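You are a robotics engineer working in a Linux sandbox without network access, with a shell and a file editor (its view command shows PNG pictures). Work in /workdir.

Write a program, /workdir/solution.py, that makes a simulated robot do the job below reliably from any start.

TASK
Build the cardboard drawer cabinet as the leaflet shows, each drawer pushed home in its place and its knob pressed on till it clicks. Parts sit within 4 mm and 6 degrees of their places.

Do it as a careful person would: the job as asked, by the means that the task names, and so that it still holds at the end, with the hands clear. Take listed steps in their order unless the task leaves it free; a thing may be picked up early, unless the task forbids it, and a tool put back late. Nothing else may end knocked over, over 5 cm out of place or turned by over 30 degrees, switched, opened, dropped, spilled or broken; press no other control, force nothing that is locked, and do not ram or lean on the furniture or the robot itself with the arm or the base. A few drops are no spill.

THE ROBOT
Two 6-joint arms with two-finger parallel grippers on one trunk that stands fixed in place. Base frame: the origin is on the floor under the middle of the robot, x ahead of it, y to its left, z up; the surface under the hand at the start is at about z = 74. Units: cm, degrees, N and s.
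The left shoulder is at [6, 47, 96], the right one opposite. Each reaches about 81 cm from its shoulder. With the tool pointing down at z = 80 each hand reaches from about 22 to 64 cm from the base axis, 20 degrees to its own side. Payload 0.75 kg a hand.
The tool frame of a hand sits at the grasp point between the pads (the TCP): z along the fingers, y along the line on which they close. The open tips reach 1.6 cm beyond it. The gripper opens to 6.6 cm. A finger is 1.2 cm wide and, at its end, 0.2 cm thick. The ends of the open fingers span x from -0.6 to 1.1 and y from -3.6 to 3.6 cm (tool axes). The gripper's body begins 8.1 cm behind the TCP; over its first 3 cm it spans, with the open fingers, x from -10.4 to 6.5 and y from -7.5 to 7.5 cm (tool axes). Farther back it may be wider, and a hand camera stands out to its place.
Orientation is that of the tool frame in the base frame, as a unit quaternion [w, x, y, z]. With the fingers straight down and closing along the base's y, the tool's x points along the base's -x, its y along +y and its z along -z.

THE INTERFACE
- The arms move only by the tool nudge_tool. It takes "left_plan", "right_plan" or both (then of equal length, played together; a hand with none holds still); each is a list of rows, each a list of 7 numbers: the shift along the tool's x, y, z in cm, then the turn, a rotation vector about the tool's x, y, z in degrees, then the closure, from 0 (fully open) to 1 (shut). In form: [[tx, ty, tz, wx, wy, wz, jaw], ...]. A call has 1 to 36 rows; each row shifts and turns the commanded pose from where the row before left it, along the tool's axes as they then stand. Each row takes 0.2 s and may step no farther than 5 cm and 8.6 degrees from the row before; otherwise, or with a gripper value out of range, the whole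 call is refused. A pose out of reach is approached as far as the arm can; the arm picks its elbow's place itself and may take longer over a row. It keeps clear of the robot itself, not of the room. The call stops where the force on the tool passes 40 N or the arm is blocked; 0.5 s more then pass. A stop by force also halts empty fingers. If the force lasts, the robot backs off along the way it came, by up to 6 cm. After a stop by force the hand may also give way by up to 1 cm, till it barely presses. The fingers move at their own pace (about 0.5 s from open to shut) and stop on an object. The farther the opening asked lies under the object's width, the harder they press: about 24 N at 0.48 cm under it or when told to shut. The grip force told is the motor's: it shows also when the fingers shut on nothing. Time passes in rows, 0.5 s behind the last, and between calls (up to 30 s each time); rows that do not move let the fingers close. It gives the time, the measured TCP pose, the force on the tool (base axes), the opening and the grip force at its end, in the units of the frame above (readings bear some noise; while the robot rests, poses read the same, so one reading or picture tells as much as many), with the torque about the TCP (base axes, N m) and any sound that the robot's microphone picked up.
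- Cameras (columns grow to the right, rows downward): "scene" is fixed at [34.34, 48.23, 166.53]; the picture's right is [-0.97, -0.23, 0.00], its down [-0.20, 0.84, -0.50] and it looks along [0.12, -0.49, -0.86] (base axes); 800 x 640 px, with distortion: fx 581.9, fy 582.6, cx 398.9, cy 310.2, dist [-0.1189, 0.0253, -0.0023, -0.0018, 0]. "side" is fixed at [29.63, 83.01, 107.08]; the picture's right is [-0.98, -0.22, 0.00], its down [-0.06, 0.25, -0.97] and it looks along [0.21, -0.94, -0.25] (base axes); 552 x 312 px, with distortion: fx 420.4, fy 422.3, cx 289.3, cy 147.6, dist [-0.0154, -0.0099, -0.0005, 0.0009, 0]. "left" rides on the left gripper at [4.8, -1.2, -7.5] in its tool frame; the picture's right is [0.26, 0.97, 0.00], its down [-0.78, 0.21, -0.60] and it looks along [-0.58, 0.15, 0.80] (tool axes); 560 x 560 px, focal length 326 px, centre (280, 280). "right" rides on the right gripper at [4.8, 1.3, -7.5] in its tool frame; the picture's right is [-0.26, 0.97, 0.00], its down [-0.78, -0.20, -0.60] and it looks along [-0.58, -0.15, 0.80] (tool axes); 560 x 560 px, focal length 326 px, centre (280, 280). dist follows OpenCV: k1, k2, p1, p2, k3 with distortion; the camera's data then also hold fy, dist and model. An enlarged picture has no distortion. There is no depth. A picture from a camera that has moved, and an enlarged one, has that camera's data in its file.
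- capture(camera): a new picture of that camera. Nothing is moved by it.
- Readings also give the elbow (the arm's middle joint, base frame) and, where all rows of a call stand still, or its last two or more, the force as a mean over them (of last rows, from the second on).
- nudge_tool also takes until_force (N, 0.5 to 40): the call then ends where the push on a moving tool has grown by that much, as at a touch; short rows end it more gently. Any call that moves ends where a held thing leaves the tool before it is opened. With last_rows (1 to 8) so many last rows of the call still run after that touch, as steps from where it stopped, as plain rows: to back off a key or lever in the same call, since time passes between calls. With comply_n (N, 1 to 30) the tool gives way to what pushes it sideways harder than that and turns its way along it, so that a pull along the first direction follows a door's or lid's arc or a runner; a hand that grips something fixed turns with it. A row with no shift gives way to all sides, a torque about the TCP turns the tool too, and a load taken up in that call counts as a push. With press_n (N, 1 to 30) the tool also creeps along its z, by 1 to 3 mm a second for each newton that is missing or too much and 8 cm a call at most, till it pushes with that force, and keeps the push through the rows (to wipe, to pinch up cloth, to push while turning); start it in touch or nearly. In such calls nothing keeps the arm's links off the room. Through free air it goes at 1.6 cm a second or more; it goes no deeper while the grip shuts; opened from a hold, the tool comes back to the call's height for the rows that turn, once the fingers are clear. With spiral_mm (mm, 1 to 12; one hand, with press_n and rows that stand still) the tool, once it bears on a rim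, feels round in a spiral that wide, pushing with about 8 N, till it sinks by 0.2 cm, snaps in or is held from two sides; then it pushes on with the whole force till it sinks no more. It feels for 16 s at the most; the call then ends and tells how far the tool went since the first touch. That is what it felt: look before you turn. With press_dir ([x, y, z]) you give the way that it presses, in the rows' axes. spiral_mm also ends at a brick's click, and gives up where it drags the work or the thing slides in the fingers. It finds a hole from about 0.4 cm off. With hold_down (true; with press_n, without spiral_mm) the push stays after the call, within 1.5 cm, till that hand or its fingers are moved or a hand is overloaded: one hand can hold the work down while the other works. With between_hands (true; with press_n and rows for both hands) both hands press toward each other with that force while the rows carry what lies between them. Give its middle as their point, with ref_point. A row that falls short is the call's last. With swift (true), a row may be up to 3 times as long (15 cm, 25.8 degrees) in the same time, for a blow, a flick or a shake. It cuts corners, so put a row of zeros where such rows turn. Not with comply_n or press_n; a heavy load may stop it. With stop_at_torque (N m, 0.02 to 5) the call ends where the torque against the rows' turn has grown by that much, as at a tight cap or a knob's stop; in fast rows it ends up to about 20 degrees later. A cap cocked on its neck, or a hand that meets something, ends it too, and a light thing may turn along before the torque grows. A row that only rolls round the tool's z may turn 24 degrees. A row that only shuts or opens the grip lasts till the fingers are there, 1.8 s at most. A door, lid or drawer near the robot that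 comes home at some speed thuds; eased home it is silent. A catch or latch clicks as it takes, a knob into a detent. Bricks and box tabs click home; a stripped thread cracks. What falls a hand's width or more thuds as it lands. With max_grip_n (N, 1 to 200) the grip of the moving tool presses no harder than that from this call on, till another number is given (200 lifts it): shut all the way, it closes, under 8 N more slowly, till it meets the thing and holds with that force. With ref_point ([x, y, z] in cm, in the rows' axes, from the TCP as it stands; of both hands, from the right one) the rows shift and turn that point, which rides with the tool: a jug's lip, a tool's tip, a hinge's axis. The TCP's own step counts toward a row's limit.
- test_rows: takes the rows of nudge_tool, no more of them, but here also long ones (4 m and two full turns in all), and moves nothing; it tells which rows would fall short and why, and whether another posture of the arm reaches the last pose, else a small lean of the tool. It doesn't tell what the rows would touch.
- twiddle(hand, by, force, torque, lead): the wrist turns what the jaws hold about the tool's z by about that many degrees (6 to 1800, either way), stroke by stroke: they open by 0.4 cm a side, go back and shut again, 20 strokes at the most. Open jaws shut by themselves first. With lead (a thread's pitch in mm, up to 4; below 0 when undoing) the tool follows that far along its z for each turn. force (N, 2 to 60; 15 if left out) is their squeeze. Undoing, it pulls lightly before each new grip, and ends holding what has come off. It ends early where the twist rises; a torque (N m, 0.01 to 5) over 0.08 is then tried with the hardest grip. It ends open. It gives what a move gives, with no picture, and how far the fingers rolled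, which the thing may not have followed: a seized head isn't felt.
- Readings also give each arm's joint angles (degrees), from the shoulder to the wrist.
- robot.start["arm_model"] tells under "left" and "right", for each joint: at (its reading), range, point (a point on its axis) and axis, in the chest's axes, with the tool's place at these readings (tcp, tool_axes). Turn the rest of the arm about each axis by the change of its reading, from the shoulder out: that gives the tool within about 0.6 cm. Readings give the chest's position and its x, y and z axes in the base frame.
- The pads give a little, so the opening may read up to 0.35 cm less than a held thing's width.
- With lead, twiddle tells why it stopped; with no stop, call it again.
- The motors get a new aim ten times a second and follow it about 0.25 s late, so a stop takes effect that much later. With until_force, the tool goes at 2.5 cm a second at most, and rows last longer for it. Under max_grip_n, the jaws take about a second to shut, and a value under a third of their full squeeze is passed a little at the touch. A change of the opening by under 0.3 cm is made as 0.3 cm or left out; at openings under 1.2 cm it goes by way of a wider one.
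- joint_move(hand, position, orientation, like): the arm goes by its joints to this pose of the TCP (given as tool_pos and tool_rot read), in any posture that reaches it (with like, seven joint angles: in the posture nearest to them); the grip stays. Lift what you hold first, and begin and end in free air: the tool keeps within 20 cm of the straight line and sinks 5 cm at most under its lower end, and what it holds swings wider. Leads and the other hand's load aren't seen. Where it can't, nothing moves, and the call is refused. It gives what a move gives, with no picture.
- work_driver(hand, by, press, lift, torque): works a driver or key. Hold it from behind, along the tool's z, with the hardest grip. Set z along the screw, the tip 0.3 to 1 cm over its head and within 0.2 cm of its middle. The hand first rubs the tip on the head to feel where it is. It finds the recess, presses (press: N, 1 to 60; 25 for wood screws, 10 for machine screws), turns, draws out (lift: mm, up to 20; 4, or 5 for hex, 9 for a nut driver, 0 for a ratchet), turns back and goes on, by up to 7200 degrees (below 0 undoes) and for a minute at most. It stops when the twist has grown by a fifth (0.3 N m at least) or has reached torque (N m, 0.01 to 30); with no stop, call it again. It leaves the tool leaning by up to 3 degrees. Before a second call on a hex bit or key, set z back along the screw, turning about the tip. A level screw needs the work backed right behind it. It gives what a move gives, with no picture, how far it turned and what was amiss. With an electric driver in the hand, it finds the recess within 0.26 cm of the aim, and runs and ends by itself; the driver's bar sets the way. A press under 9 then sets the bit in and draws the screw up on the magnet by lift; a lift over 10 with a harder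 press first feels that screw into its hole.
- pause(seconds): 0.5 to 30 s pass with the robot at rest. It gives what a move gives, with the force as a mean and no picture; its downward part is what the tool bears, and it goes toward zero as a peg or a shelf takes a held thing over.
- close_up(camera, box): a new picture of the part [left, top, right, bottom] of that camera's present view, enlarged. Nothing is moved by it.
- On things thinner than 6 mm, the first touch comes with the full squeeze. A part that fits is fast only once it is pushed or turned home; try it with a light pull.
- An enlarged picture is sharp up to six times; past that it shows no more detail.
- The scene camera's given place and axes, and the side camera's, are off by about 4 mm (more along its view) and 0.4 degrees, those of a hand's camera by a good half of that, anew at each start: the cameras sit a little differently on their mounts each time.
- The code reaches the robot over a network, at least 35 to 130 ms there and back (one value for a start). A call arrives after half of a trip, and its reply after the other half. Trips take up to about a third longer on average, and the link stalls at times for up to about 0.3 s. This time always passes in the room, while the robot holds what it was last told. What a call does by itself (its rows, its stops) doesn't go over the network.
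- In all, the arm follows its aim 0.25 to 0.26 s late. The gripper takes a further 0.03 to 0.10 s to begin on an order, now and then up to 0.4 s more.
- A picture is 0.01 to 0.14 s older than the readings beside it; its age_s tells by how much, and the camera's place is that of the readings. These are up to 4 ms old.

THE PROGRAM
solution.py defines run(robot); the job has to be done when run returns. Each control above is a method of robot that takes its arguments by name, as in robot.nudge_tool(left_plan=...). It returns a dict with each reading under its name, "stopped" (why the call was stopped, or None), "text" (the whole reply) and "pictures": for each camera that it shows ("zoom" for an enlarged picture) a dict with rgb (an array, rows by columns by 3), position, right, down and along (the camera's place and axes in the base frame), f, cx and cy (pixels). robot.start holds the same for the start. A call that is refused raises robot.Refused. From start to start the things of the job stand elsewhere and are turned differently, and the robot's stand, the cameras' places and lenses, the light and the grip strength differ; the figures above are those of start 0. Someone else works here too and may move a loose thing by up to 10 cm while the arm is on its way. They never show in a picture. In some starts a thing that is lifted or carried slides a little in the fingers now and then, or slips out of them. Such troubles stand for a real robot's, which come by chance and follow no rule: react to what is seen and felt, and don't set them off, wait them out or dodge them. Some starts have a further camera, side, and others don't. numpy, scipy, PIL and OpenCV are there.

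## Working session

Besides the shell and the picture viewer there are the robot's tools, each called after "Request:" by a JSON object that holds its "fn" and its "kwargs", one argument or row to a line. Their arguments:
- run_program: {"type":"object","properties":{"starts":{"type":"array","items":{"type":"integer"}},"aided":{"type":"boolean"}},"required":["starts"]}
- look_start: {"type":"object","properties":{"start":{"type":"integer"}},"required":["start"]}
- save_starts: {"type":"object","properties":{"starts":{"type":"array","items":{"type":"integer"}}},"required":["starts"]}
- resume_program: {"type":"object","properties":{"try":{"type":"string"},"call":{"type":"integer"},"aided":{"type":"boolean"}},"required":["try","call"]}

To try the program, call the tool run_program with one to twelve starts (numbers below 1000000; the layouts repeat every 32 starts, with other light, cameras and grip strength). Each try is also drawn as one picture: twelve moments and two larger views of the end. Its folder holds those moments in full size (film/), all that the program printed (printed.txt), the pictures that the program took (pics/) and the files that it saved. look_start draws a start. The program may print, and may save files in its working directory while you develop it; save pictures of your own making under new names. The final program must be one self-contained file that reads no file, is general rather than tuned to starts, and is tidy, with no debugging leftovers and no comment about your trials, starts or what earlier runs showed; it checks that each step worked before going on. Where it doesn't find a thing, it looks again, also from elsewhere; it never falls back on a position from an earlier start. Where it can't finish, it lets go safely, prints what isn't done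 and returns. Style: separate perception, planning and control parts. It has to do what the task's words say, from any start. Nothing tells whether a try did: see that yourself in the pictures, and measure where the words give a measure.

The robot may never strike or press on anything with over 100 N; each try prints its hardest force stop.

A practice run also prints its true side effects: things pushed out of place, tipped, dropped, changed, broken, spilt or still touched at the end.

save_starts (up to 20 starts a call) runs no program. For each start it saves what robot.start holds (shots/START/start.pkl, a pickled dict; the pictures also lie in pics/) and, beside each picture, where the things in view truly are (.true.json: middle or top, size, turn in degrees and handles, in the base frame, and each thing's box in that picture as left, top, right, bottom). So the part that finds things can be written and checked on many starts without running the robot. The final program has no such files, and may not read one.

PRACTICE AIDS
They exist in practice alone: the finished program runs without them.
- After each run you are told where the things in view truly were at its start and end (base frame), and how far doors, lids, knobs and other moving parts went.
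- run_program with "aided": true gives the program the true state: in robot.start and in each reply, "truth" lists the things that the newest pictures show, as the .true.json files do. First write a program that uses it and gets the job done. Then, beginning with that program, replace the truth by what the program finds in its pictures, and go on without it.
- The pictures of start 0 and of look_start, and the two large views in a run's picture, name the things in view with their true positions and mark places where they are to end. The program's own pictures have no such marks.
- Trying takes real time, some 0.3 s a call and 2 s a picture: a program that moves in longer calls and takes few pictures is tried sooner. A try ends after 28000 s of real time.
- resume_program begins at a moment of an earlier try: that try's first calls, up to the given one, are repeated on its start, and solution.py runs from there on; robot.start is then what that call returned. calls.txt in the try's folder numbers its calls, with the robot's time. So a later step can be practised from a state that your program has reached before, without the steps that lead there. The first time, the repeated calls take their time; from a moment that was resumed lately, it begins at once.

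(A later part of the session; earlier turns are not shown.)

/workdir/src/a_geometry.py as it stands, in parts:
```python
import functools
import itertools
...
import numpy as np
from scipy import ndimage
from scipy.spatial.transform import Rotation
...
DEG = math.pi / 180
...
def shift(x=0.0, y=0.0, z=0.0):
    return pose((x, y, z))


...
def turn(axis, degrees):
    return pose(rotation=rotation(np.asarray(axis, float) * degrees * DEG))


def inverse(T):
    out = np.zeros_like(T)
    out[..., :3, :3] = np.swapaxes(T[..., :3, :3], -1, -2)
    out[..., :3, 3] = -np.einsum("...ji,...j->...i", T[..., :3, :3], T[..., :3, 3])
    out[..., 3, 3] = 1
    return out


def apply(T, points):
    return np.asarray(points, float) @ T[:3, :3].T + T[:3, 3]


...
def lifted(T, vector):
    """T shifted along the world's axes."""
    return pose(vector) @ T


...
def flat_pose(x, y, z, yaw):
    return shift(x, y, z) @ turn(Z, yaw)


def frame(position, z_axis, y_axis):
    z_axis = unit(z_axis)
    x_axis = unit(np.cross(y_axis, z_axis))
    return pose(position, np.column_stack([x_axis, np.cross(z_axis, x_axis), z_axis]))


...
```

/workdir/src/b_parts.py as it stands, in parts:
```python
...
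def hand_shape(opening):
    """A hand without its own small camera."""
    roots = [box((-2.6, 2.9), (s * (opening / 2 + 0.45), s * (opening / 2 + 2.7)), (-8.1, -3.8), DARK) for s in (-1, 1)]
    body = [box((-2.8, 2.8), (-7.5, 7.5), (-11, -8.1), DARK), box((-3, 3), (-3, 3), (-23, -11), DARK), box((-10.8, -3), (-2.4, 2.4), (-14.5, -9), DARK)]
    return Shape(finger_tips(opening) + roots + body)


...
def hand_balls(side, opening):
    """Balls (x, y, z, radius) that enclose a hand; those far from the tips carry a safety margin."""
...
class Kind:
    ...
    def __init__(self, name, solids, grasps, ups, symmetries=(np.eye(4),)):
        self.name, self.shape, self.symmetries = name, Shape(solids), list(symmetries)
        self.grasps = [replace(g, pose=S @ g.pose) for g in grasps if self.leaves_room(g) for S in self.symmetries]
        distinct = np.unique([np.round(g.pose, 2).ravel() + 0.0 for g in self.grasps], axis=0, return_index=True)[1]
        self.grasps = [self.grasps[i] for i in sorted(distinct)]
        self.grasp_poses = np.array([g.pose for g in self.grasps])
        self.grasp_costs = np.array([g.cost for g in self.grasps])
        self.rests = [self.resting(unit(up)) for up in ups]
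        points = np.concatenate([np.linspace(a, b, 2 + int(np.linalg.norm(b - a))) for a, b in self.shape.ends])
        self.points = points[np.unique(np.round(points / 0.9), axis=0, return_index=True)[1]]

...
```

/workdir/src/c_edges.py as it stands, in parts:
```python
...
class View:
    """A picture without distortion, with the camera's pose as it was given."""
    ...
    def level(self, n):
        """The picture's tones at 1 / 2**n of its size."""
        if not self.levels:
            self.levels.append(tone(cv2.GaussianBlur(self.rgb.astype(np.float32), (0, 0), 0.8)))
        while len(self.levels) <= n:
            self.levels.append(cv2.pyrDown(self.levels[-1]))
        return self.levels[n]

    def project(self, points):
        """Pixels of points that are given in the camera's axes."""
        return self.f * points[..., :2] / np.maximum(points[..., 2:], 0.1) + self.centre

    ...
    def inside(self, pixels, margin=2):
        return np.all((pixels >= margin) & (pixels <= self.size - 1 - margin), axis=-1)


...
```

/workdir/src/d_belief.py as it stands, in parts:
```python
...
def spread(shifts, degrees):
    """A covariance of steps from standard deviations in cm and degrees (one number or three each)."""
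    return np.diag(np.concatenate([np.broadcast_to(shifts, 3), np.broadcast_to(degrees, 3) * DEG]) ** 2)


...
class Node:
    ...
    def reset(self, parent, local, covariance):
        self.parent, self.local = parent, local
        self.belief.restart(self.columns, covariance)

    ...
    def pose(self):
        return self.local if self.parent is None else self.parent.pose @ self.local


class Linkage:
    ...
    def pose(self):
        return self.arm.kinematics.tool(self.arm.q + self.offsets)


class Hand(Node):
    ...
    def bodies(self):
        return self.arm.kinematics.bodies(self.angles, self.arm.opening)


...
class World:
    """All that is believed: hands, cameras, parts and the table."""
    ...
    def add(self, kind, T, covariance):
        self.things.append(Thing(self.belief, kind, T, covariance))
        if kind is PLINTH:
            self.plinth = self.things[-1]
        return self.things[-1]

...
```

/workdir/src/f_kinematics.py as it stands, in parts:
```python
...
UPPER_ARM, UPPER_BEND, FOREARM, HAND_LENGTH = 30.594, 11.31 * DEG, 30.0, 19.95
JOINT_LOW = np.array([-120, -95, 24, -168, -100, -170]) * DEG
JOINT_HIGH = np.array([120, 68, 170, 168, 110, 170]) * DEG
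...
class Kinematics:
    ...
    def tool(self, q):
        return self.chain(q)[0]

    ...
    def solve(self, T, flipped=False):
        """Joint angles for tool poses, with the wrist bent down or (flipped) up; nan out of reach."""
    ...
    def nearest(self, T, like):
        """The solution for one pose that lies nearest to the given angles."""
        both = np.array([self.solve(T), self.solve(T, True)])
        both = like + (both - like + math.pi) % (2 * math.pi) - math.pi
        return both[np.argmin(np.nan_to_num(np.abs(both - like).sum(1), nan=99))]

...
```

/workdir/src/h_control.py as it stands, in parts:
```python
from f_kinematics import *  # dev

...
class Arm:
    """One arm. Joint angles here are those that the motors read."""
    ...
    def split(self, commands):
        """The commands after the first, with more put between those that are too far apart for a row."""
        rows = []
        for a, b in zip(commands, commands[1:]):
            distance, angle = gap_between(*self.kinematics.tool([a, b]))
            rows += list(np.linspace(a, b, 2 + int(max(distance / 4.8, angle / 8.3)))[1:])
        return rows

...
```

```bash
cd /workdir && cat > src/g_planner.py <<'EOF'
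from e_search import *  # dev

# =============================================================================
# Planning, part 1: free space, postures and paths
# Joint angles here are the true ones.
# =============================================================================

PLATFORM_FRONT, PLATFORM_TOP, FARTHEST = 16.5, 83.5, 78.0
TRAVEL_MARGIN = 2.0


class Room:
    """What an arm has to keep clear of: shapes, the table, the robot's own stand and the room's wall."""

    def __init__(self, obstacles, table, floor=TRAY_TOP):
        self.obstacles = [(shape, inverse(T), apply(T, shape.middle)) for shape, T in obstacles]
        self.table, self.floor = table, floor

    def clearance(self, balls):
        """For each set of balls its least distance from everything, as far as the travel margin."""
        centres, radii = balls[..., :3].reshape(-1, 3), balls[..., 3].ravel()
        free = np.full(len(radii), TRAVEL_MARGIN)
        if self.table is not None:
            x, y, z = centres.T
            fixed = [z - self.floor, y - self.table.right, FARTHEST - x, np.maximum(x - PLATFORM_FRONT, z - PLATFORM_TOP)]
            free = np.minimum(free, np.min(fixed, axis=0) - radii)
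        low, high = centres.min(0), centres.max(0)
        for shape, back, middle in self.obstacles:
            if np.linalg.norm(middle - middle.clip(low, high)) < shape.radius + radii.max() + TRAVEL_MARGIN:
                local = apply(back, centres)
                near = np.flatnonzero(np.maximum(local - shape.high, shape.low - local).max(1) - radii < free)
                if len(near):
                    free[near] = np.minimum(free[near], shape.clearance(local[near]) - radii[near])
        return free.reshape(balls.shape[:-1]).min(-1)


def placed_balls(poses, balls):
    centres = np.einsum("mij,nj->mni", poses[:, :3, :3], balls[:, :3]) + poses[:, None, :3, 3]
    return np.concatenate([centres, np.broadcast_to(balls[:, 3:], (*centres.shape[:2], 1))], axis=2)


def arm_balls(hand, angles, opening, load=()):
    """For each posture the balls round the hand, the forearm and the load's points (tool axes)."""
    poses, joints, _ = hand.arm.kinematics.chain(np.atleast_2d(angles))
    own = np.vstack([hand_balls(hand.side, round(opening, 1)), np.pad(np.reshape(load, (-1, 3)), ((0, 0), (0, 1)))])
    forearm = joints[:, 2, None] + np.linspace(0, 0.85, 6)[:, None] * (joints[:, 3] - joints[:, 2])[:, None]
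    return np.concatenate([placed_balls(poses, own), np.pad(forearm, ((0, 0), (0, 0), (0, 1)), constant_values=3.8)], axis=1)


def swept_balls(side, poses, opening):
    """The hand's balls along straight lines between tool poses of one orientation."""
    places = np.concatenate([np.linspace(a, b, 2 + int(np.linalg.norm(b - a) / 0.8)) for a, b in itertools.pairwise(poses[:, :3, 3])])
    steps = np.repeat(poses[:1], len(places), axis=0)
    steps[:, :3, 3] = places
    return placed_balls(steps, hand_balls(side, round(opening, 1)))


def strain(hand, angles):
    """How awkward postures are: near a joint's end, with a straight wrist or with much roll; inf where impossible."""
    reading = angles - hand.parent.offsets
    slack = np.minimum(reading - JOINT_LOW, JOINT_HIGH - reading) / DEG
    cost = (np.maximum(1 - slack / 18, 0) ** 2).sum(-1) + np.maximum(2 - np.abs(reading[..., 4]) / (11 * DEG), 0) ** 2
    cost += 0.4 * (reading[..., 3] / (90 * DEG)) ** 2 + 0.1 * (reading[..., 5] / (90 * DEG)) ** 2 + 0.2 * (reading[..., 4] < 0)
    return np.where(np.nan_to_num(slack.min(-1), nan=-1) > 0, cost, np.inf)


def postures(hand, poses):
    """For ways of a few tool poses each (..., k, 4, 4): the angles at each pose, and the way's strain."""
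    angles = np.stack([hand.arm.kinematics.solve(poses, flipped) for flipped in (False, True)])
    jumps = np.nan_to_num(np.abs(np.diff(angles, axis=-2))).max((-1, -2), initial=0) > 60 * DEG
    costs = np.where(jumps, np.inf, strain(hand, angles).max(-1))
    return np.where((costs[0] <= costs[1])[..., None, None], angles[0], angles[1]), costs.min(0)


def find_path(hand, room, start, goal, opening, load=()):
    """Postures after the start that lead to the goal on straight joint moves; None if there is no such path."""
    kinematics = hand.arm.kinematics
    ends = kinematics.tool([start, goal])[:, :3, 3]
    at_ends = room.clearance(arm_balls(hand, [start, goal], opening, load))

    def passable(a, b):
        angles = np.linspace(a, b, 2 + int((np.abs(b - a) * [55, 55, 45, 20, 25, 12]).sum() / 1.6))
        away = np.linalg.norm(kinematics.tool(angles)[:, None, :3, 3] - ends, axis=2)
        needed = np.minimum(TRAVEL_MARGIN - 0.1, (at_ends - 0.12 + 0.15 * away).min(1))
        return np.all(room.clearance(arm_balls(hand, angles, opening, load)) >= needed)

    if passable(start, goal):
        return [goal]
    rng = np.random.default_rng(0)
    nodes = [start, goal]
    for q in (start, goal):
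        T = kinematics.tool(q)
        ways_out = [lifted(T, (0, 0, h)) for h in (3, 7, 12, 18)] + [lifted(T @ shift(z=-d), (0, 0, h)) for d in (4, 9) for h in (0, 6)]
        nodes += [kinematics.nearest(W, q) for W in ways_out] + [q - a * DEG * np.eye(6)[1] for a in (8, 20, 35)]
    for scatter in (0.4, 1.0, 2.0):
        share = rng.uniform(size=(30, 1))
        drawn = start + share * (goal - start) + scatter * DEG * (rng.normal(size=(30, 6)) * [20, 14, 16, 14, 20, 25] - [0, 22, 0, 0, 0, 0])
        extra = [q for q in nodes[2:] + list(drawn) if np.all((q > JOINT_LOW) & (q < JOINT_HIGH))]
        nodes = nodes[:2] + [q for q in extra if room.clearance(arm_balls(hand, q, opening, load))[0] > min(at_ends.min(), 1.0)]
        lengths = np.linalg.norm((np.array(nodes)[:, None] - nodes) * [1, 1, 0.8, 0.4, 0.5, 0.3], axis=2) + 0.05
        checked = set()
        for _ in range(150):
            before = csgraph.dijkstra(lengths, indices=0, return_predecessors=True)[1]
            if before[1] < 0:
                break
            chain = [1]
            while chain[0] != 0:
                chain.insert(0, before[chain[0]])
            for edge in itertools.pairwise(chain):
                if edge not in checked and not passable(nodes[edge[0]], nodes[edge[1]]):
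                    lengths[edge] = lengths[edge[::-1]] = 0
                    break
                checked.add(edge)
            else:
                return [nodes[i] for i in chain[1:]]
    return None


# =============================================================================
# Planning, part 2: which hand takes a part how, and by which route it gets to its place
# =============================================================================

HOVER, HANDOVER_COST, REGRASP_COST = 5.0, 4.0, 6.0


@dataclass(eq=False)
class Stroke:
    """A hand's straight way to a grasp on a part that is at a pose, with the joint angles at the way's points."""

    hand: Hand
    grasp: Grasp
    part: np.ndarray
    angles: np.ndarray
    cost: float
    entry: list = None
    lift: float = 0.0


@dataclass(eq=False)
class Step:
    """One move of a route: "pick", "hand over" (with the giver's stroke first), "put down" or "fit"."""

    action: str
    strokes: list

    @property
    def cost(self):
        return sum(stroke.cost for stroke in self.strokes)


def tightness(clearance):
    return math.inf if clearance < 0.05 else 2.0 * max(1 - clearance / 0.7, 0) ** 2


def lift_for(kind, T, obstacles):
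    """How far a part has to go straight up to be clear of its neighbours."""
    points = apply(T, kind.points)
    tops = [points[:, 2].min() + 2.0]
    for shape, other in obstacles:
        corners = apply(other, shape.vertices)
        if np.linalg.norm(points[:, None, :2] - corners[::1 + len(corners) // 40, :2], axis=2).min() < 4.5:
            tops.append(corners[:, 2].max())
    return min(max(tops) - points[:, 2].min() + 1.5, 7.5)


def picks(hand, kind, T, obstacles, table, grasps=None):
    """The strokes by which the hand can take up a part that rests at T, the least strained first."""
    grasps = kind.grasps if grasps is None else grasps
    lift = lift_for(kind, T, obstacles)
    at = T @ np.array([grasp.pose for grasp in grasps])
    ways = np.stack([at @ shift(z=-HOVER), at, shift(z=lift) @ at], axis=1)
    angles, costs = postures(hand, ways)
    costs += [grasp.cost for grasp in grasps]
    floor = min(apply(T, kind.shape.vertices)[:, 2].min(), TRAY_TOP) - 0.1
    room, own = Room(obstacles, table, floor), Room([(kind.shape, T)], None)
    for i in np.argsort(costs)[: np.isfinite(costs).sum()]:
        if placed_balls(at[i : i + 1], hand_balls(hand.side, 1.0))[0, :, 2].min() < floor:
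            continue
        coming, going = swept_balls(hand.side, ways[i, :2], grasps[i].opening), swept_balls(hand.side, ways[i, 1:], grasps[i].width)
        clearance = room.clearance(np.concatenate([coming, going])).min()
        if clearance > 0.05 and own.clearance(coming).min() > -0.07 and room.clearance(arm_balls(hand, angles[i], 1.0)[:, -6:]).min() > 0:
            yield Stroke(hand, grasps[i], T, angles[i], costs[i] + tightness(clearance), lift=lift)


def fittings(hand, place, base, obstacles, table, grasps=None):
    """The strokes by which the hand can bring a part into its place on a plinth at base, the least strained first."""
    kind = place.kind
    grasps = kind.grasps if grasps is None else grasps
    options = list(itertools.product(range(len(place.entries)), kind.symmetries if len(grasps) == 1 else kind.symmetries[:1], grasps))
    at = np.array([place.pose @ S @ grasp.pose for _, S, grasp in options])
    shifts = np.array([[pose(point) for point in entry] for entry in place.entries])[[n for n, _, _ in options]]
    ways = base @ shifts @ at[:, None]
    ways = np.concatenate([ways, ways[:, -1:] @ shift(z=-HOVER)], axis=1)
    angles, costs = postures(hand, ways)
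    costs += [grasp.cost + 0.7 * n for n, _, grasp in options]
    room = Room(obstacles, table, TRAY_TOP - 0.2)
    for i in np.argsort(costs)[: np.isfinite(costs).sum()]:
        n, S, grasp = options[i]
        clearance = room.clearance(swept_balls(hand.side, ways[i, -2:], grasp.opening)).min()
        if clearance > 0.05:
            clearance = min(clearance, room.clearance(swept_balls(hand.side, ways[i, :-1], grasp.width)).min())
        if clearance > 0.05 and room.clearance(arm_balls(hand, angles[i], 1.0)[:, -6:]).min() > 0:
            yield Stroke(hand, grasp, place.pose @ S, angles[i], costs[i] + tightness(clearance), entry=place.entries[n])


@functools.cache
def turns_in_air():
    ups = [v for v in itertools.product((-1, 0, 1), repeat=3) if any(v)]
    tipped = [inverse(frame((0, 0, 0), up, np.cross(up, (0.3, 0.5, 0.8)))) for up in ups]
    return np.array([turn(Z, yaw) @ T for T in tipped for yaw in range(0, 360, 24)])


@functools.lru_cache(maxsize=4000)
def link_costs(kind, grasp):
    """Rough costs of getting from a grasp to each of the kind's grasps: in the air, and by way of the table."""
    relative = inverse(grasp.pose) @ kind.grasp_poses
    apart = np.degrees(np.arccos(relative[:, 2, 2].clip(-1, 1)))
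    in_air = np.where(apart > 50, HANDOVER_COST + ((apart - 115) / 70) ** 2, np.inf)
    giver = Room([(hand_shape(round(opening, 1)), np.eye(4)) for opening in (grasp.width, grasp.opening)] + [(CAMERA_SHAPE, np.eye(4))], None)
    for opening in {other.opening for other in kind.grasps}:
        same = np.flatnonzero(np.isfinite(in_air) & [other.opening == opening for other in kind.grasps])
        if len(same):
            clearances = giver.clearance(placed_balls(relative[same], hand_balls("right", round(opening - 0.7, 1))))
            in_air[same] += [tightness(c / 2) for c in clearances]
    by_table = np.full(len(relative), np.inf)
    for rest in kind.rests:
        first, second = np.degrees(np.arccos(-(rest @ grasp.pose)[2, 2].clip(-1, 1))), np.degrees(np.arccos(-(rest @ kind.grasp_poses)[:, 2, 2].clip(-1, 1)))
        if first < 76 and is_steady(kind, rest):
            by_table = np.minimum(by_table, np.where(second < 76, REGRASP_COST + (first / 50) ** 2 + (second / 50) ** 2, np.inf))
    return in_air + kind.grasp_costs, by_table + kind.grasp_costs


def is_steady(kind, rest):
    """Whether a part can be left like that: not a panel on its edge, and not the back where it can't be pinched."""
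    return kind is not BACK and (kind is not WALL or abs(rest[2, 0]) > 0.9)


class Planner:
    def __init__(self, world):
        self.world = world
        self.hands = list(world.hands.values())

    def other(self, hand):
        return self.hands[1 - self.hands.index(hand)]

    def path(self, hand, goal, opening=None):
        """A path from where the hand is, with what it holds, past everything else."""
        other = self.other(hand)
        room = Room(self.world.obstacles([hand.load]) + other.bodies(), self.world.table)
        load = () if hand.load is None else apply(hand.load.local, hand.load.kind.points)
        return find_path(hand, room, hand.angles, goal, hand.arm.opening if opening is None else opening, load)

    def handover(self, kind, giver, given, taker, taken, obstacles):
        """The best meeting of both hands in the air, or None."""
        table = self.world.table
        spots = [(x, y, z) for x in (36, 44, 52) for y in (-6, 6) for z in (93, 101)]
        parts = np.concatenate([pose(spot) @ turns_in_air() @ pose(-kind.shape.middle) for spot in spots])
        costs = np.array([0.04 * (z - 93) + 0.5 * (not table.is_bare(np.array([[x, y]]))[0]) for x, y, z in spots]).repeat(len(turns_in_air()))
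        sides = []
        for hand, grasp in ((giver, given), (taker, taken)):
            wrists = (parts @ grasp.pose @ shift(z=-HAND_LENGTH))[:, :3, 3]
            costs = costs + np.where((np.linalg.norm(wrists - hand.arm.kinematics.shoulder, axis=1) < 60) & (wrists[:, 2] > 88), 0, np.inf)
        parts, costs = parts[np.isfinite(costs)], costs[np.isfinite(costs)]
        for hand, grasp in ((giver, given), (taker, taken)):
            at = parts @ grasp.pose
            ways = np.stack([at @ shift(z=-HOVER - 1), at], axis=1)
            angles, strains = postures(hand, ways)
            sides.append((hand, grasp, angles, ways, strains))
            costs = costs + strains
        room = Room(obstacles, table)
        for i in np.argsort(costs)[: min(np.isfinite(costs).sum(), 12)]:
            clearances = []
            for (hand, grasp, angles, ways, _), (other, held, across, _, _) in (sides, sides[::-1]):
                facing = Room(other.arm.kinematics.bodies(across[i, 1], held.width), None)
                load = apply(inverse(grasp.pose), kind.points)
                clearances.append(room.clearance(arm_balls(hand, angles[i], grasp.opening, load)).min() - 1.2)
                clearances.append(facing.clearance(swept_balls(hand.side, ways[i], grasp.opening)).min())
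                clearances.append(facing.clearance(arm_balls(hand, angles[i], grasp.width)).min())
            if min(clearances) > 0.1:
                return Step("hand over", [Stroke(hand, grasp, parts[i], angles[i], costs[i] / 2) for hand, grasp, angles, _, _ in sides])
        return None

    def put_down(self, kind, giver, given, taker, taken, obstacles):
        """The best way to leave the part on a free piece of the table for the next grasp, or None."""
        table = self.world.table
        reach = np.linalg.norm(kind.shape.high - kind.shape.low) / 2
        rests = [rest for rest in kind.rests if is_steady(kind, rest) and max((rest @ grasp.pose)[2, 2] for grasp in (given, taken)) < -0.2]
        parts = np.array([flat_pose(x, y, TABLE_TOP, yaw) @ rest for x, y in table.free_spots(obstacles, 0.75 * reach + 1) for yaw in range(0, 360, 20) for rest in rests])
        if len(parts) == 0:
            return None
        costs = sum(postures(hand, (parts @ grasp.pose)[:, None])[1] for hand, grasp in ((giver, given), (taker, taken)))
        for i in np.argsort(costs)[: min(np.isfinite(costs).sum(), 12)]:
            strokes = [next(picks(hand, kind, parts[i], obstacles, table, [grasp]), None) for hand, grasp in ((giver, given), (taker, taken))]
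            if None not in strokes:
                return Step("put down", strokes)
        return None

    def route(self, thing, goals, shunned=()):
        """The cheapest steps from where the part is to the end of one of the strokes that goals(hand, grasps) gives."""
        kind, table, obstacles = thing.kind, self.world.table, self.world.obstacles([thing])
        ends = {(stroke.hand, stroke.grasp): stroke for hand in self.hands for stroke in reversed(list(goals(hand, None)))}
        queue, order, done = [], itertools.count(), set()
        beyond = HANDOVER_COST + min((stroke.cost for stroke in ends.values()), default=math.inf)

        def push(cost, hold, steps, link=None):
            ahead = 0 if hold is None else min(ends[hold].cost - hold[1].cost if hold in ends else math.inf, beyond)
            if cost + ahead < math.inf and hold not in done:
                heapq.heappush(queue, (cost + ahead, next(order), cost, hold, steps, link))

        if thing.loose:
            for hand in self.hands:
                for stroke in picks(hand, kind, thing.pose, obstacles, table):
                    push(stroke.cost + 3.0 * shunned.count(stroke.grasp), (hand, stroke.grasp), [Step("pick", [stroke])])
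        else:
            hold = (thing.parent, replace(thing.parent.grasp, pose=inverse(thing.local)))
            ends.update({hold: stroke for stroke in itertools.islice(goals(hold[0], [hold[1]]), 1)})
            push(0.0, hold, [])
        trials = 0
        while queue and trials < 250:
            _, _, cost, hold, steps, link = heapq.heappop(queue)
            if hold is None:
                return steps
            if hold in done:
                continue
            if link is not None:
                trials += 1
                step = link[0](kind, *link[1], *hold, obstacles)
                if step is not None:
                    push(cost + 0.3 * step.cost, hold, steps + [step])
                continue
            done.add(hold)
            if hold in ends:
                push(cost + ends[hold].cost - hold[1].cost, None, steps + [Step("fit", [ends[hold]])])
            if len(steps) < 4:
                in_air, by_table = link_costs(kind, hold[1])
                for i in np.flatnonzero(np.isfinite(in_air)) if kind is not PLINTH else ():
                    push(cost + in_air[i], (self.other(hold[0]), kind.grasps[i]), steps, (self.handover, hold))
                for i, hand in itertools.product(np.flatnonzero(np.isfinite(by_table)), self.hands):
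                    push(cost + by_table[i], (hand, kind.grasps[i]), steps, (self.put_down, hold))
        return None

    def route_to_place(self, thing, place, shunned=()):
        obstacles, base = self.world.obstacles([thing]), self.world.plinth.pose
        return self.route(thing, lambda hand, grasps: fittings(hand, place, base, obstacles, self.world.table, grasps), shunned)

    def route_to_rest(self, thing, T, shunned=()):
        obstacles = self.world.obstacles([thing])
        return self.route(thing, lambda hand, grasps: picks(hand, thing.kind, T, obstacles, self.world.table, grasps), shunned)
EOF
cat > src/e_search.py <<'EOF'
from d_belief import *  # dev

# =============================================================================
# Perception, part 3: the bare table
# =============================================================================


def is_teal(tones):
    return (tones[..., 1] < -0.17) & (tones[..., 1] > -0.95) & (tones[..., 2] < 0.12) & (tones[..., 2] > -0.5) & (tones[..., 2] < -0.1 - 0.15 * tones[..., 1] + 0.1)


class Table:
    """A map of where the table's top is known to be bare."""

    CELL, CORNER, SIZE = 0.5, np.array([10.0, -80.0]), (140, 300)

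    def __init__(self):
        self.cells = np.moveaxis(np.indices(self.SIZE), 0, -1) * self.CELL + self.CORNER
        self.bare = np.zeros(self.SIZE, bool)
        self.right = -60.0

    def take(self, view, camera):
        """Marks what the view shows of the table's own colour."""
        points = apply(inverse(camera), np.pad(self.cells, ((0, 0), (0, 0), (0, 1)), constant_values=TABLE_TOP))
        pixels = view.project(points).astype(np.float32)
        seen = is_teal(cv2.remap(view.level(0), pixels, None, cv2.INTER_LINEAR)) & view.inside(pixels) & (points[..., 2] > 5)
        self.bare |= ndimage.binary_opening(seen, iterations=2)
        self.right = min(self.right, self.cells[0, self.bare.sum(0) > 20, 1].min(initial=0))

    def index(self, points):
        return tuple(np.clip(np.rint((points[..., :2] - self.CORNER) / self.CELL).astype(int), 0, np.array(self.SIZE) - 1).T)

    def is_bare(self, points):
        return self.bare[self.index(points)]

    def footprint(self, shape, T):
        mask = np.zeros(self.SIZE, np.uint8)
        cv2.fillConvexPoly(mask, cv2.convexHull(np.column_stack(self.index(apply(T, shape.vertices))[::-1]).astype(np.int32)), 1)
        return mask > 0

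    def room_at(self, obstacles):
        """For each cell how far it is from anything but bare table."""
        free = self.bare.copy()
        for shape, T in obstacles:
            free &= ~self.footprint(shape, T)
        return ndimage.distance_transform_edt(free) * self.CELL

    def free_spots(self, obstacles, radius):
        room = self.room_at(obstacles)
        good = (room > radius) & (self.cells[..., 0] < 62) & (np.abs(self.cells[..., 1]) < 55)
        spots = []
        for spot in self.cells[good][np.argsort(-room[good], kind="stable")]:
            if all(np.linalg.norm(spot - other) > 6 for other in spots):
                spots.append(spot)
        return spots[:14]
EOF
sed -i 's/^import functools/import functools\nimport heapq/; s/^from scipy import ndimage/from scipy import ndimage\nfrom scipy.sparse import csgraph/' src/a_geometry.py
sed -i 's/^from f_kinematics import \*  # dev/from g_planner import *  # dev/; /^FULL_OPENING = 6.6/d' src/h_control.py
cat > dev/fake.py <<'EOF'
"""offline world from truth"""
import sys,pickle,json,time
sys.path.insert(0,'/workdir/src')
from h_control import *
np.set_printoptions(linewidth=200,suppress=True,precision=2)
class FakeRobot:
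    def __init__(s,start): s.start=start
def truth_pose(t):
    n=t['name']; T=flat_pose(*t['centre'],t['yaw'])
    if 'plinth' in n: return PLINTH,T@shift(z=-1.7)
    if 'wall' in n: return WALL,T
    if 'back' in n: return BACK,T@turn(Z,90)
    if 'deck' in n: return DECK,T@shift(0,-DECK_SHIFT,-.5)
    if 'roof' in n: return ROOF,T@shift(z=-1)
    k=DRAWERS[n.split()[1]]
    if t['tilt']>45: return k,flat_pose(*t['centre'][:2],t['foot_top_z'][0],t['yaw'])@k.rests[1]
    return k,T@shift(z=3.8)@turn(X,-90)
def world_of(s):
    st=pickle.load(open(f'/workdir/shots/{s}/start.pkl','rb')); tr=json.load(open(f'/workdir/shots/{s}/pics/000_scene.true.json'))['things']
    r=FakeRobot(st); arms={h:Arm(r,h) for h in('left','right')}; w=World(arms,st)
    for t in tr: w.add(*truth_pose(t),spread(.1,1))
    w.table=Table()
    for c in st['pictures']: w.table.take(View(st['pictures'][c],c),w.cameras[c].pose)
    return w,st
def describe(route):
    if route is None: return 'NONE'
    def g(s):
        T=s.hand.arm.kinematics.tool(s.angles[1]); return '%s w%.2f tilt%d c%.1f%s'%(s.hand.side[0],s.grasp.width,np.degrees(np.arccos(-T[2,2])),s.cost,'F' if s.angles[1,4]<0 else '')
    return ' | '.join(st.action+' '+','.join(g(s) for s in st.strokes)+(str(apply(st.strokes[0].part,[0,0,0]).round()) if st.action in('hand over','put down') else '') for st in route)
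if __name__=='__main__':
    w,st=world_of(int(sys.argv[1])); P=Planner(w); S=flat_pose(41,-7.5,74,230+90)
    w.table.bare[30:110,130:170]=True
    for y in (-24,-30,-36,-42,-48): w.add(KNOB,shift(30,y,74.6),spread(.1,1))
    t=time.time(); print('plinth',describe(P.route_to_rest(w.plinth,S)),'%.1fs'%(time.time()-t)); w.plinth.local=S
    for pl in LEAFLET:
        th=[x for x in w.things if x.kind is pl.kind and x.loose][-1]
        t=time.time(); r=P.route_to_place(th,pl); print(pl.name,describe(r),'%.1fs'%(time.time()-t))
        th.reset(w.plinth,pl.pose,spread(.1,1)); th.place=pl
EOF
cd dev && python fake.py 0
```

```text
plinth pick l w1.49 tilt29 c1.0 | put down l w1.49 tilt30 c0.3,r w1.49 tilt0 c0.0[40. -6. 74.] | fit r w1.49 tilt0 c0.0 0.1s
back pick l w0.60 tilt30 c1.2 | fit l w0.60 tilt29 c0.3 0.1s
lower wall 1 pick l w0.60 tilt0 c0.5 | fit l w0.60 tilt0 c0.2 0.2s
lower wall 2 pick l w0.60 tilt0 c0.7 | hand over l w0.60 tilt45 c0.1,r w0.60 tilt14 c0.1[36.  6. 93.] | fit r w0.60 tilt60 c2.5F 0.6s
lower wall 3 NONE 4.3s
deck pick r w1.49 tilt15 c0.1 | hand over r w1.49 tilt46 c0.2,l w0.60 tilt90 c0.2F[37.  6. 93.] | hand over l w0.60 tilt45 c0.1,r w1.49 tilt45 c0.1[44. -6. 92.] | fit r w1.49 tilt0 c0.0 1.3s
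upper wall 1 pick l w0.60 tilt0 c0.0 | fit l w0.60 tilt0 c0.5 0.2s
upper wall 2 pick l w0.60 tilt15 c0.2 | hand over l w0.60 tilt60 c0.1,r w0.60 tilt14 c0.1[36.  6. 93.] | fit r w0.60 tilt59 c1.6F 0.2s
upper wall 3 pick l w0.60 tilt15 c0.1 | hand over l w0.60 tilt60 c0.1,r w0.60 tilt14 c0.1[36.  6. 93.] | fit r w0.60 tilt60 c1.6F 0.2s
upper wall 4 pick l w0.60 tilt15 c0.1 | hand over l w0.60 tilt60 c0.1,r w0.60 tilt14 c0.1[36.  6. 93.] | fit r w0.60 tilt60 c1.6F 0.2s
roof pick l w1.34 tilt29 c0.5 | fit l w1.34 tilt29 c0.3 0.1s
blue drawer NONE 0.3s
green drawer pick r w0.48 tilt19 c1.7 | put down r w0.48 tilt20 c2.0,r w0.48 tilt30 c1.6[ 61. -12.  82.] | fit r w0.48 tilt60 c3.1F 1.1s
red drawer pick r w5.50 tilt29 c0.4 | fit r w5.50 tilt60 c1.3F 0.4s
yellow drawer pick r w5.50 tilt10 c0.1 | fit r w5.50 tilt79 c1.1F 0.3s
white drawer pick r w5.50 tilt30 c0.4 | fit r w5.50 tilt60 c1.2F 0.5s
blue knob pick r w1.72 tilt29 c0.3 | fit r w1.72 tilt64 c0.7F 0.3s
green knob pick r w1.72 tilt30 c0.4 | fit r w1.72 tilt60 c0.6F 0.3s
red knob pick r w1.72 tilt14 c0.1 | fit r w1.72 tilt77 c0.3F 0.4s
yellow knob pick r w1.72 tilt15 c0.1 | fit r w1.72 tilt75 c0.3F 0.4s
white knob pick r w1.72 tilt15 c0.1 | fit r w1.72 tilt77 c0.3F 0.5s
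```

```bash
cd /workdir/dev && cat > why.py <<'EOF'
from fake import *
def why(w,hand,place,maxn=14,sel=lambda g:True):
    kind=place.kind; base=w.plinth.pose; th=[x for x in w.things if x.kind is kind and x.loose][-1]
    obs=[(t,t.kind.shape,t.pose) for t in w.things if t is not th]; n=0
    for g in sorted(kind.grasps,key=lambda g:g.cost):
        if not sel(g): continue
        at=place.pose@g.pose; ways=np.array([base@pose(p)@at for p in place.entries[0]]); ways=np.concatenate([ways,ways[-1:]@shift(z=-HOVER)])
        a,c=postures(hand,ways)
        if not np.isfinite(c): continue
        B=np.concatenate([swept_balls(hand.side,ways[-2:],g.opening),swept_balls(hand.side,ways[:-1],g.width)])
        res=[(Room([(s,T)],None).clearance(B).min(),t.place.name if t.place else t.kind.name) for t,s,T in obs]+[(Room([],w.table,74.4).clearance(B).min(),'fixed'),(Room([],w.table,74.4).clearance(arm_balls(hand,a,1.)[:,-6:]).min(),'forearm')]
        print('w%.2f tip'%g.width,apply(g.pose,FINGERTIP).round(1),'tilt %d cost %.1f+%.1f'%(np.degrees(np.arccos(-ways[0][2,2].clip(-1,1))),g.cost,c),np.degrees(a[1]).round(),[(round(c,2),n) for c,n in sorted(res)[:2] if c<.7]); n+=1
        if n>=maxn: break
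if __name__=='__main__':
    w,st=world_of(int(sys.argv[1])); P=Planner(w); S=flat_pose(41,-7.5,74,230+90); w.plinth.local=S
    for y in (-24,-30,-36,-42,-48): w.add(KNOB,shift(30,y,74.6),spread(.1,1))
    for pl in LEAFLET:
        if pl.name in sys.argv[2:]: print(pl.name); why(w,w.hands['right'],pl,8)
        th=[x for x in w.things if x.kind is pl.kind and x.loose][-1]
        th.reset(w.plinth,pl.pose,spread(.1,1)); th.place=pl
EOF
python why.py 0 "lower wall 3" "upper wall 3" "blue drawer" "green drawer" | sed 's/np.float64//g'
```

```text
lower wall 3
w0.60 tip [0.  0.  0.9] tilt 0 cost 0.0+1.1 [ 38.  42.  68.   0.  70. 168.] [((-0.23), 'back')]
w0.60 tip [0.  0.  0.9] tilt 0 cost 0.0+0.0 [ 38.  43.  66.   0.  71. -12.] []
w0.60 tip [0.  0.  0.9] tilt 14 cost 0.1+0.0 [ 37.  33.  86.   5.  47. -16.] []
w0.60 tip [0.  0.  0.9] tilt 14 cost 0.1+0.7 [ 36.  32.  87.   5.  46. 164.] []
w0.60 tip [0.  0.  0.9] tilt 29 cost 0.2+0.1 [ 35.  27. 101.  19.  24. -30.] []
w0.60 tip [-0.   0.   0.9] tilt 29 cost 0.2+0.3 [ 35.  27. 102.  20.  23. 149.] [((0.54), 'white drawer')]
w0.60 tip [0.  1.7 0.9] tilt 0 cost 0.4+1.2 [ 38.  45.  62.   0.  73. 168.] [((-0.23), 'back')]
w0.60 tip [-0.  -1.7  0.9] tilt 0 cost 0.4+0.0 [ 38.  40.  73.   0.  68. -12.] []
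upper wall 3
w0.60 tip [0.  0.  0.9] tilt 0 cost 0.0+0.0 [45. 37. 65.  0. 78. -5.] []
w0.60 tip [0.  0.  0.9] tilt 14 cost 0.1+0.0 [44. 26. 85.  2. 54. -7.] []
w0.60 tip [0.  0.  0.9] tilt 29 cost 0.2+0.0 [ 44.  19. 101.   6.  31. -11.] []
w0.60 tip [-0.   0.   0.9] tilt 29 cost 0.2+1.3 [ 44.  18. 102.   7.  30. 169.] []
w0.60 tip [-0.  -1.7  0.9] tilt 0 cost 0.4+0.0 [45. 33. 71.  0. 75. -5.] []
w0.60 tip [0.  1.7 0.9] tilt 0 cost 0.4+0.0 [45. 41. 57.  0. 82. -5.] []
w0.60 tip [-0.  -1.7  0.9] tilt 14 cost 0.5+0.0 [44. 23. 90.  2. 52. -7.] []
w0.60 tip [0.  1.7 0.9] tilt 14 cost 0.5+0.0 [45. 29. 79.  2. 56. -6.] []
blue drawer
w5.16 tip [0.  1.3 0. ] tilt 90 cost 0.6+1.4 [  76.   56.  140. -138.  102.  -79.] [((-9.02), 'fixed'), ((-3.93), 'forearm')]
w5.16 tip [0.  1.3 0. ] tilt 90 cost 0.6+1.4 [  77.   55.  140. -137.  101.  100.] [((-9.02), 'fixed'), ((-3.92), 'forearm')]
w5.16 tip [0.  1.3 0. ] tilt 90 cost 0.6+2.4 [ 42.  57. 143. 156. 108. -98.] [((-3.95), 'fixed'), ((-1.92), 'knob')]
w5.16 tip [0.  1.3 0. ] tilt 90 cost 0.6+2.5 [ 44.  57. 143. 158. 109.  82.] [((-5.19), 'fixed'), ((-1.33), 'knob')]
w5.16 tip [0.  1.3 0. ] tilt 90 cost 0.8+0.9 [ 85.  54. 133.  65. -93.  96.] [((-9.2), 'fixed'), ((-3.95), 'forearm')]
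w5.16 tip [0.  1.3 0. ] tilt 90 cost 0.8+0.9 [ 85.  53. 132.  65. -92. -85.] [((-9.2), 'fixed'), ((-3.96), 'forearm')]
w5.16 tip [0.  1.3 0. ] tilt 90 cost 0.8+1.1 [ 29.  55. 137. 129.  98. -99.] [((-3.95), 'fixed'), ((-2.49), 'knob')]
w5.16 tip [0.  1.3 0. ] tilt 90 cost 0.8+1.1 [ 30.  55. 138. 130.  98.  80.] [((-3.95), 'fixed'), ((-2.61), 'knob')]
green drawer
w5.16 tip [0.  1.3 0. ] tilt 90 cost 0.5+2.5 [ 29.  57. 143. 158. 108. -97.] [((-3.95), 'fixed'), ((-2.44), 'knob')]
w5.16 tip [0.  1.3 0. ] tilt 90 cost 0.5+2.7 [ 31.  57. 143. 160. 109.  83.] [((-3.95), 'fixed'), ((-2.44), 'knob')]
w5.16 tip [0.  1.3 0. ] tilt 90 cost 0.6+1.1 [ 16.  55. 137. 131.  98. -99.] [((-3.95), 'fixed'), ((-2.52), 'red drawer')]
w5.16 tip [0.  1.3 0. ] tilt 90 cost 0.6+1.1 [ 17.  55. 138. 132.  99.  80.] [((-3.95), 'fixed'), ((-2.44), 'knob')]
w5.16 tip [0.  1.3 0. ] tilt 90 cost 0.8+1.3 [  62.   55.  139. -137.  101.  -80.] [((-6.28), 'fixed'), ((-3.8), 'forearm')]
w5.16 tip [0.  1.3 0. ] tilt 90 cost 0.8+1.3 [  63.   55.  139. -136.  100.  100.] [((-6.48), 'fixed'), ((-3.79), 'forearm')]
w5.16 tip [0.  1.3 0. ] tilt 90 cost 0.8+0.8 [ 10.  53. 129. -70. -91.  88.] [((-3.95), 'fixed'), ((-2.84), 'red drawer')]
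w5.16 tip [0.  1.3 0. ] tilt 90 cost 0.8+0.8 [ 10.  53. 130. -70. -91. -93.] [((-3.95), 'fixed'), ((-2.35), 'white drawer')]
```

```bash
cd /workdir/dev && cat > t1.py <<'EOF'
from fake import *
w,st=world_of(0); P=Planner(w); S=flat_pose(41,-7.5,74,230+90); w.plinth.local=S
th=[x for x in w.things if x.kind is WALL][-1]; L,R=w.hands.values(); obs=w.obstacles([th])
pk=list(picks(L,WALL,th.pose,obs,w.table)); ft=list(fittings(R,LEAFLET[2],S,obs,w.table))
print(len(pk),len(ft))
d=lambda g:(apply(g.pose,FINGERTIP).round(1),g.pose[:3,2].round(2),g.pose[:3,0].round(1))
for f in ft[:3]: print(d(f.grasp),f.cost)
for s in pk[:14]:
    a,_=link_costs(WALL,s.grasp); print(d(s.grasp),round(s.cost,2),[round(a[WALL.grasps.index(f.grasp)],1) for f in ft[:6]],np.isfinite(a).sum())
EOF
python t1.py | sed 's/np.float64//g; s/array//g'
```

```text
40 24
(([0. , 0. , 0.9]), ([ 0.,  0., -1.]), ([-0., -1.,  0.])) 3.255987549415355e-05
(([0. , 0. , 0.9]), ([ 0.  ,  0.26, -0.97]), ([-0. , -1. , -0.3])) 0.06258171410661766
(([0. , 1.7, 0.9]), ([ 0.,  0., -1.]), ([ 0., -1.,  0.])) 0.4250304603103439
(([0. , 0. , 0.9]), ([ 0.  ,  0.26, -0.97]), ([-0. , -1. , -0.3])) 0.09 [(inf), (inf), (inf), (inf), (inf), (inf)] 110
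(([0. , 0. , 0.9]), ([ 0.  ,  0.26, -0.97]), ([0. , 1. , 0.3])) 0.3 [(inf), (inf), (inf), (inf), (inf), (inf)] 116
(([0. , 0. , 0.9]), ([ 0.  ,  0.5 , -0.87]), ([-0. , -0.9, -0.5])) 0.35 [(inf), (inf), (inf), (inf), (inf), (inf)] 118
(([-0. ,  0. ,  0.9]), ([ 0.  ,  0.5 , -0.87]), ([0. , 0.9, 0.5])) 0.55 [(inf), (inf), (inf), (inf), (inf), (inf)] 118
(([0. , 0. , 0.9]), ([ 0.,  0., -1.]), ([0., 1., 0.])) 0.51 [(inf), (inf), (inf), (inf), (inf), (inf)] 110
(([-0. , -1.7,  0.9]), ([ 0.  ,  0.26, -0.97]), ([-0. , -1. , -0.3])) 0.52 [(inf), (inf), (inf), (inf), (inf), (inf)] 121
(([0. , 1.7, 0.9]), ([ 0.  ,  0.26, -0.97]), ([ 0. , -1. , -0.3])) 0.53 [(inf), (inf), (inf), (inf), (inf), (inf)] 106
(([0. , 0. , 0.9]), ([ 0.,  0., -1.]), ([-0., -1.,  0.])) 0.53 [(inf), (inf), (inf), (inf), (inf), (inf)] 110
(([-0. , -1.7,  0.9]), ([ 0.,  0., -1.]), ([-0., -1.,  0.])) 0.56 [(inf), (inf), (inf), (inf), (inf), (inf)] 110
(([-0. , -1.7,  0.9]), ([ 0.  ,  0.26, -0.97]), ([0. , 1. , 0.3])) 0.72 [(inf), (inf), (inf), (inf), (inf), (inf)] 128
(([0. , 1.7, 0.9]), ([ 0.  ,  0.26, -0.97]), ([0. , 1. , 0.3])) 0.73 [(inf), (inf), (inf), (inf), (inf), (inf)] 108
(([-0. , -1.7,  0.9]), ([ 0.,  0., -1.]), ([0., 1., 0.])) 0.75 [(inf), (inf), (inf), (inf), (inf), (inf)] 119
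(([0. , 1.7, 0.9]), ([ 0.  ,  0.5 , -0.87]), ([ 0. , -0.9, -0.5])) 0.77 [(inf), (inf), (inf), (inf), (inf), (inf)] 105
(([-0. , -1.7,  0.9]), ([ 0.  ,  0.5 , -0.87]), ([-0. , -0.9, -0.5])) 0.79 [(inf), (inf), (inf), (inf), (inf), (inf)] 132
```

```bash
cd /workdir && python - <<'EOF'
p='src/b_parts.py'; s=open(p).read()
s=s.replace('''        self.rests = [self''','''        twins = [np.abs((inverse(S) @ self.grasp_poses)[:, None] - self.grasp_poses).sum((2, 3)).argmin(1) for S in self.symmetries]
        self.twins = {grasp: [(S, self.grasps[twin[i]]) for S, twin in zip(self.symmetries, twins)] for i, grasp in enumerate(self.grasps)}
        self.rests = [self''')
open(p,'w').write(s)
p='src/g_planner.py'; s=open(p).read()
s=s.replace('''    grasps = kind.grasps if grasps is None else grasps
    options = list(itertools.product(range(len(place.entries)), kind.symmetries if len(grasps) == 1 else kind.symmetries[:1], grasps))
''','''    options = list(itertools.product(range(len(place.entries)), kind.symmetries if grasps else kind.symmetries[:1], grasps or kind.grasps))
''')
s=s.replace('''            yield Stroke(hand, grasp, place.pose @ S, angles[i], costs[i] + tightness(clearance), entry=place.entries[n])
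''','''            for S, twin in [(S, grasp)] if grasps else kind.twins[grasp]:
                yield Stroke(hand, twin, place.pose @ S, angles[i], costs[i] + tightness(clearance), entry=place.entries[n])
''')
s=s.replace("    grasps = kind.grasps if grasps is None else grasps\n    lift =","    grasps = grasps or kind.grasps\n    lift =")
open(p,'w').write(s)
p='dev/why.py'; s=open(p).read()
s=s.replace("why(w,w.hands['right'],pl,8)","why(w,w.hands['right'],pl,8,lambda g:g.width<.5)")
open(p,'w').write(s)
EOF
cd dev; python fake.py 0 | head -11; python why.py 0 "blue drawer" "green drawer" | sed 's/np.float64//g'
```

```text
plinth pick l w1.49 tilt29 c1.0 | put down l w1.49 tilt30 c0.3,r w1.49 tilt0 c0.0[40. -6. 74.] | fit r w1.49 tilt0 c0.0 0.1s
back pick l w0.60 tilt30 c1.2 | fit l w0.60 tilt29 c0.3 0.1s
lower wall 1 pick l w0.60 tilt0 c0.5 | fit l w0.60 tilt0 c0.2 0.2s
lower wall 2 pick l w0.60 tilt14 c0.1 | hand over l w0.60 tilt79 c0.4,r w0.60 tilt79 c0.4F[44.  6. 93.] | fit r w0.60 tilt15 c0.1 0.2s
lower wall 3 pick l w0.60 tilt15 c0.1 | hand over l w0.60 tilt79 c0.4,r w0.60 tilt79 c0.4F[44.  6. 93.] | fit r w0.60 tilt14 c0.1 0.2s
deck pick r w1.49 tilt15 c0.1 | hand over r w1.49 tilt46 c0.2,l w0.60 tilt90 c0.2F[37.  6. 93.] | hand over l w0.60 tilt45 c0.1,r w1.49 tilt45 c0.1[44. -6. 92.] | fit r w1.49 tilt0 c0.0 1.2s
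upper wall 1 pick l w0.60 tilt14 c0.1 | fit l w0.60 tilt15 c0.1 0.2s
upper wall 2 pick l w0.60 tilt15 c0.1 | hand over l w0.60 tilt79 c0.4F,r w0.60 tilt79 c0.4[36. -6. 93.] | fit r w0.60 tilt14 c0.1 0.3s
upper wall 3 pick l w0.60 tilt15 c0.1 | hand over l w0.60 tilt79 c0.3F,r w0.60 tilt79 c0.3[52. -6. 93.] | fit r w0.60 tilt15 c0.1 0.3s
upper wall 4 pick l w0.60 tilt15 c0.1 | hand over l w0.60 tilt79 c0.3F,r w0.60 tilt79 c0.3[52. -6. 93.] | fit r w0.60 tilt14 c0.1 0.3s
roof pick l w1.34 tilt29 c0.5 | fit l w1.34 tilt29 c0.3 0.1s
blue drawer
w0.48 tip [ 0.  -0.2  0. ] tilt 80 cost 1.0+1.1 [ 62.  48. 151.  12. -99.   4.] [((-5.01), 'fixed'), ((0.13), 'forearm')]
w0.48 tip [ 0.  -0.3  0. ] tilt 70 cost 1.1+0.3 [ 61.  37. 153.  11. -80.   2.] [((-3.19), 'fixed')]
w0.48 tip [ 0.  -0.4  0. ] tilt 60 cost 1.2+0.3 [ 60.  26. 153.  10. -60.  -0.] [((-2.06), 'fixed')]
w0.48 tip [ 0.  -0.5  0. ] tilt 50 cost 1.4+0.2 [ 59.  18. 150.  11. -39.  -3.] [((-0.4), 'fixed')]
w0.25 tip [-3.8  4.2  0.2] tilt 0 cost 1.5+0.0 [ 60.  28. 101.   0.  51.  10.] [((-2.58), 'roof'), ((-0.98), 'upper wall 1')]
w0.25 tip [3.8 4.2 0.2] tilt 0 cost 1.5+0.0 [ 49.  27. 103.   0.  50.  -1.] [((-2.58), 'roof'), ((-1.28), 'upper wall 2')]
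w0.25 tip [-3.8  4.2  0.2] tilt 14 cost 1.6+0.5 [59. 37. 86.  2. 72.  8.] [((-2.7), 'roof'), ((-1.29), 'back')]
w0.25 tip [-3.8  4.2  0.2] tilt 14 cost 1.6+1.2 [  61.   20.  117.   -6.   28. -164.] [((-1.34), 'roof'), ((-0.98), 'upper wall 1')]
green drawer
w0.48 tip [ 0.  -0.2  0. ] tilt 80 cost 1.0+2.2 [ 29.  49. 149. 159.  97.  -7.] [((-5.07), 'fixed'), ((-2.37), 'knob')]
w0.48 tip [ 0.  -0.2  0. ] tilt 80 cost 1.0+0.8 [ 29.  47. 150. -21. -96.  -6.] [((-1.39), 'knob'), ((-0.69), 'fixed')]
w0.48 tip [ 0.  -0.3  0. ] tilt 70 cost 1.1+2.1 [ 30.  38. 152. 161.  80.  -4.] [((-2.68), 'knob'), ((-2.53), 'fixed')]
w0.48 tip [ 0.  -0.3  0. ] tilt 70 cost 1.1+0.3 [ 30.  37. 152. -19. -78.  -3.] [((-0.57), 'knob'), ((-0.25), 'white drawer')]
w0.48 tip [ 0.  -0.4  0. ] tilt 60 cost 1.2+2.0 [ 31.  28. 152. 161.  60.  -0.] [((-1.89), 'knob'), ((-0.27), 'knob')]
w0.48 tip [ 0.  -0.4  0. ] tilt 60 cost 1.2+0.2 [ 32.  27. 152. -19. -58.   1.] [((0.07), 'white drawer'), ((0.26), 'red drawer')]
w0.48 tip [ 0.  -0.5  0. ] tilt 50 cost 1.4+1.6 [ 33.  20. 150. 160.  40.   5.] [((-0.43), 'white drawer'), ((0.4), 'red drawer')]
w0.48 tip [ 0.  -0.5  0. ] tilt 50 cost 1.4+0.2 [ 33.  19. 149. -21. -38.   6.] [((0.03), 'white drawer'), ((0.36), 'red drawer')]
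```

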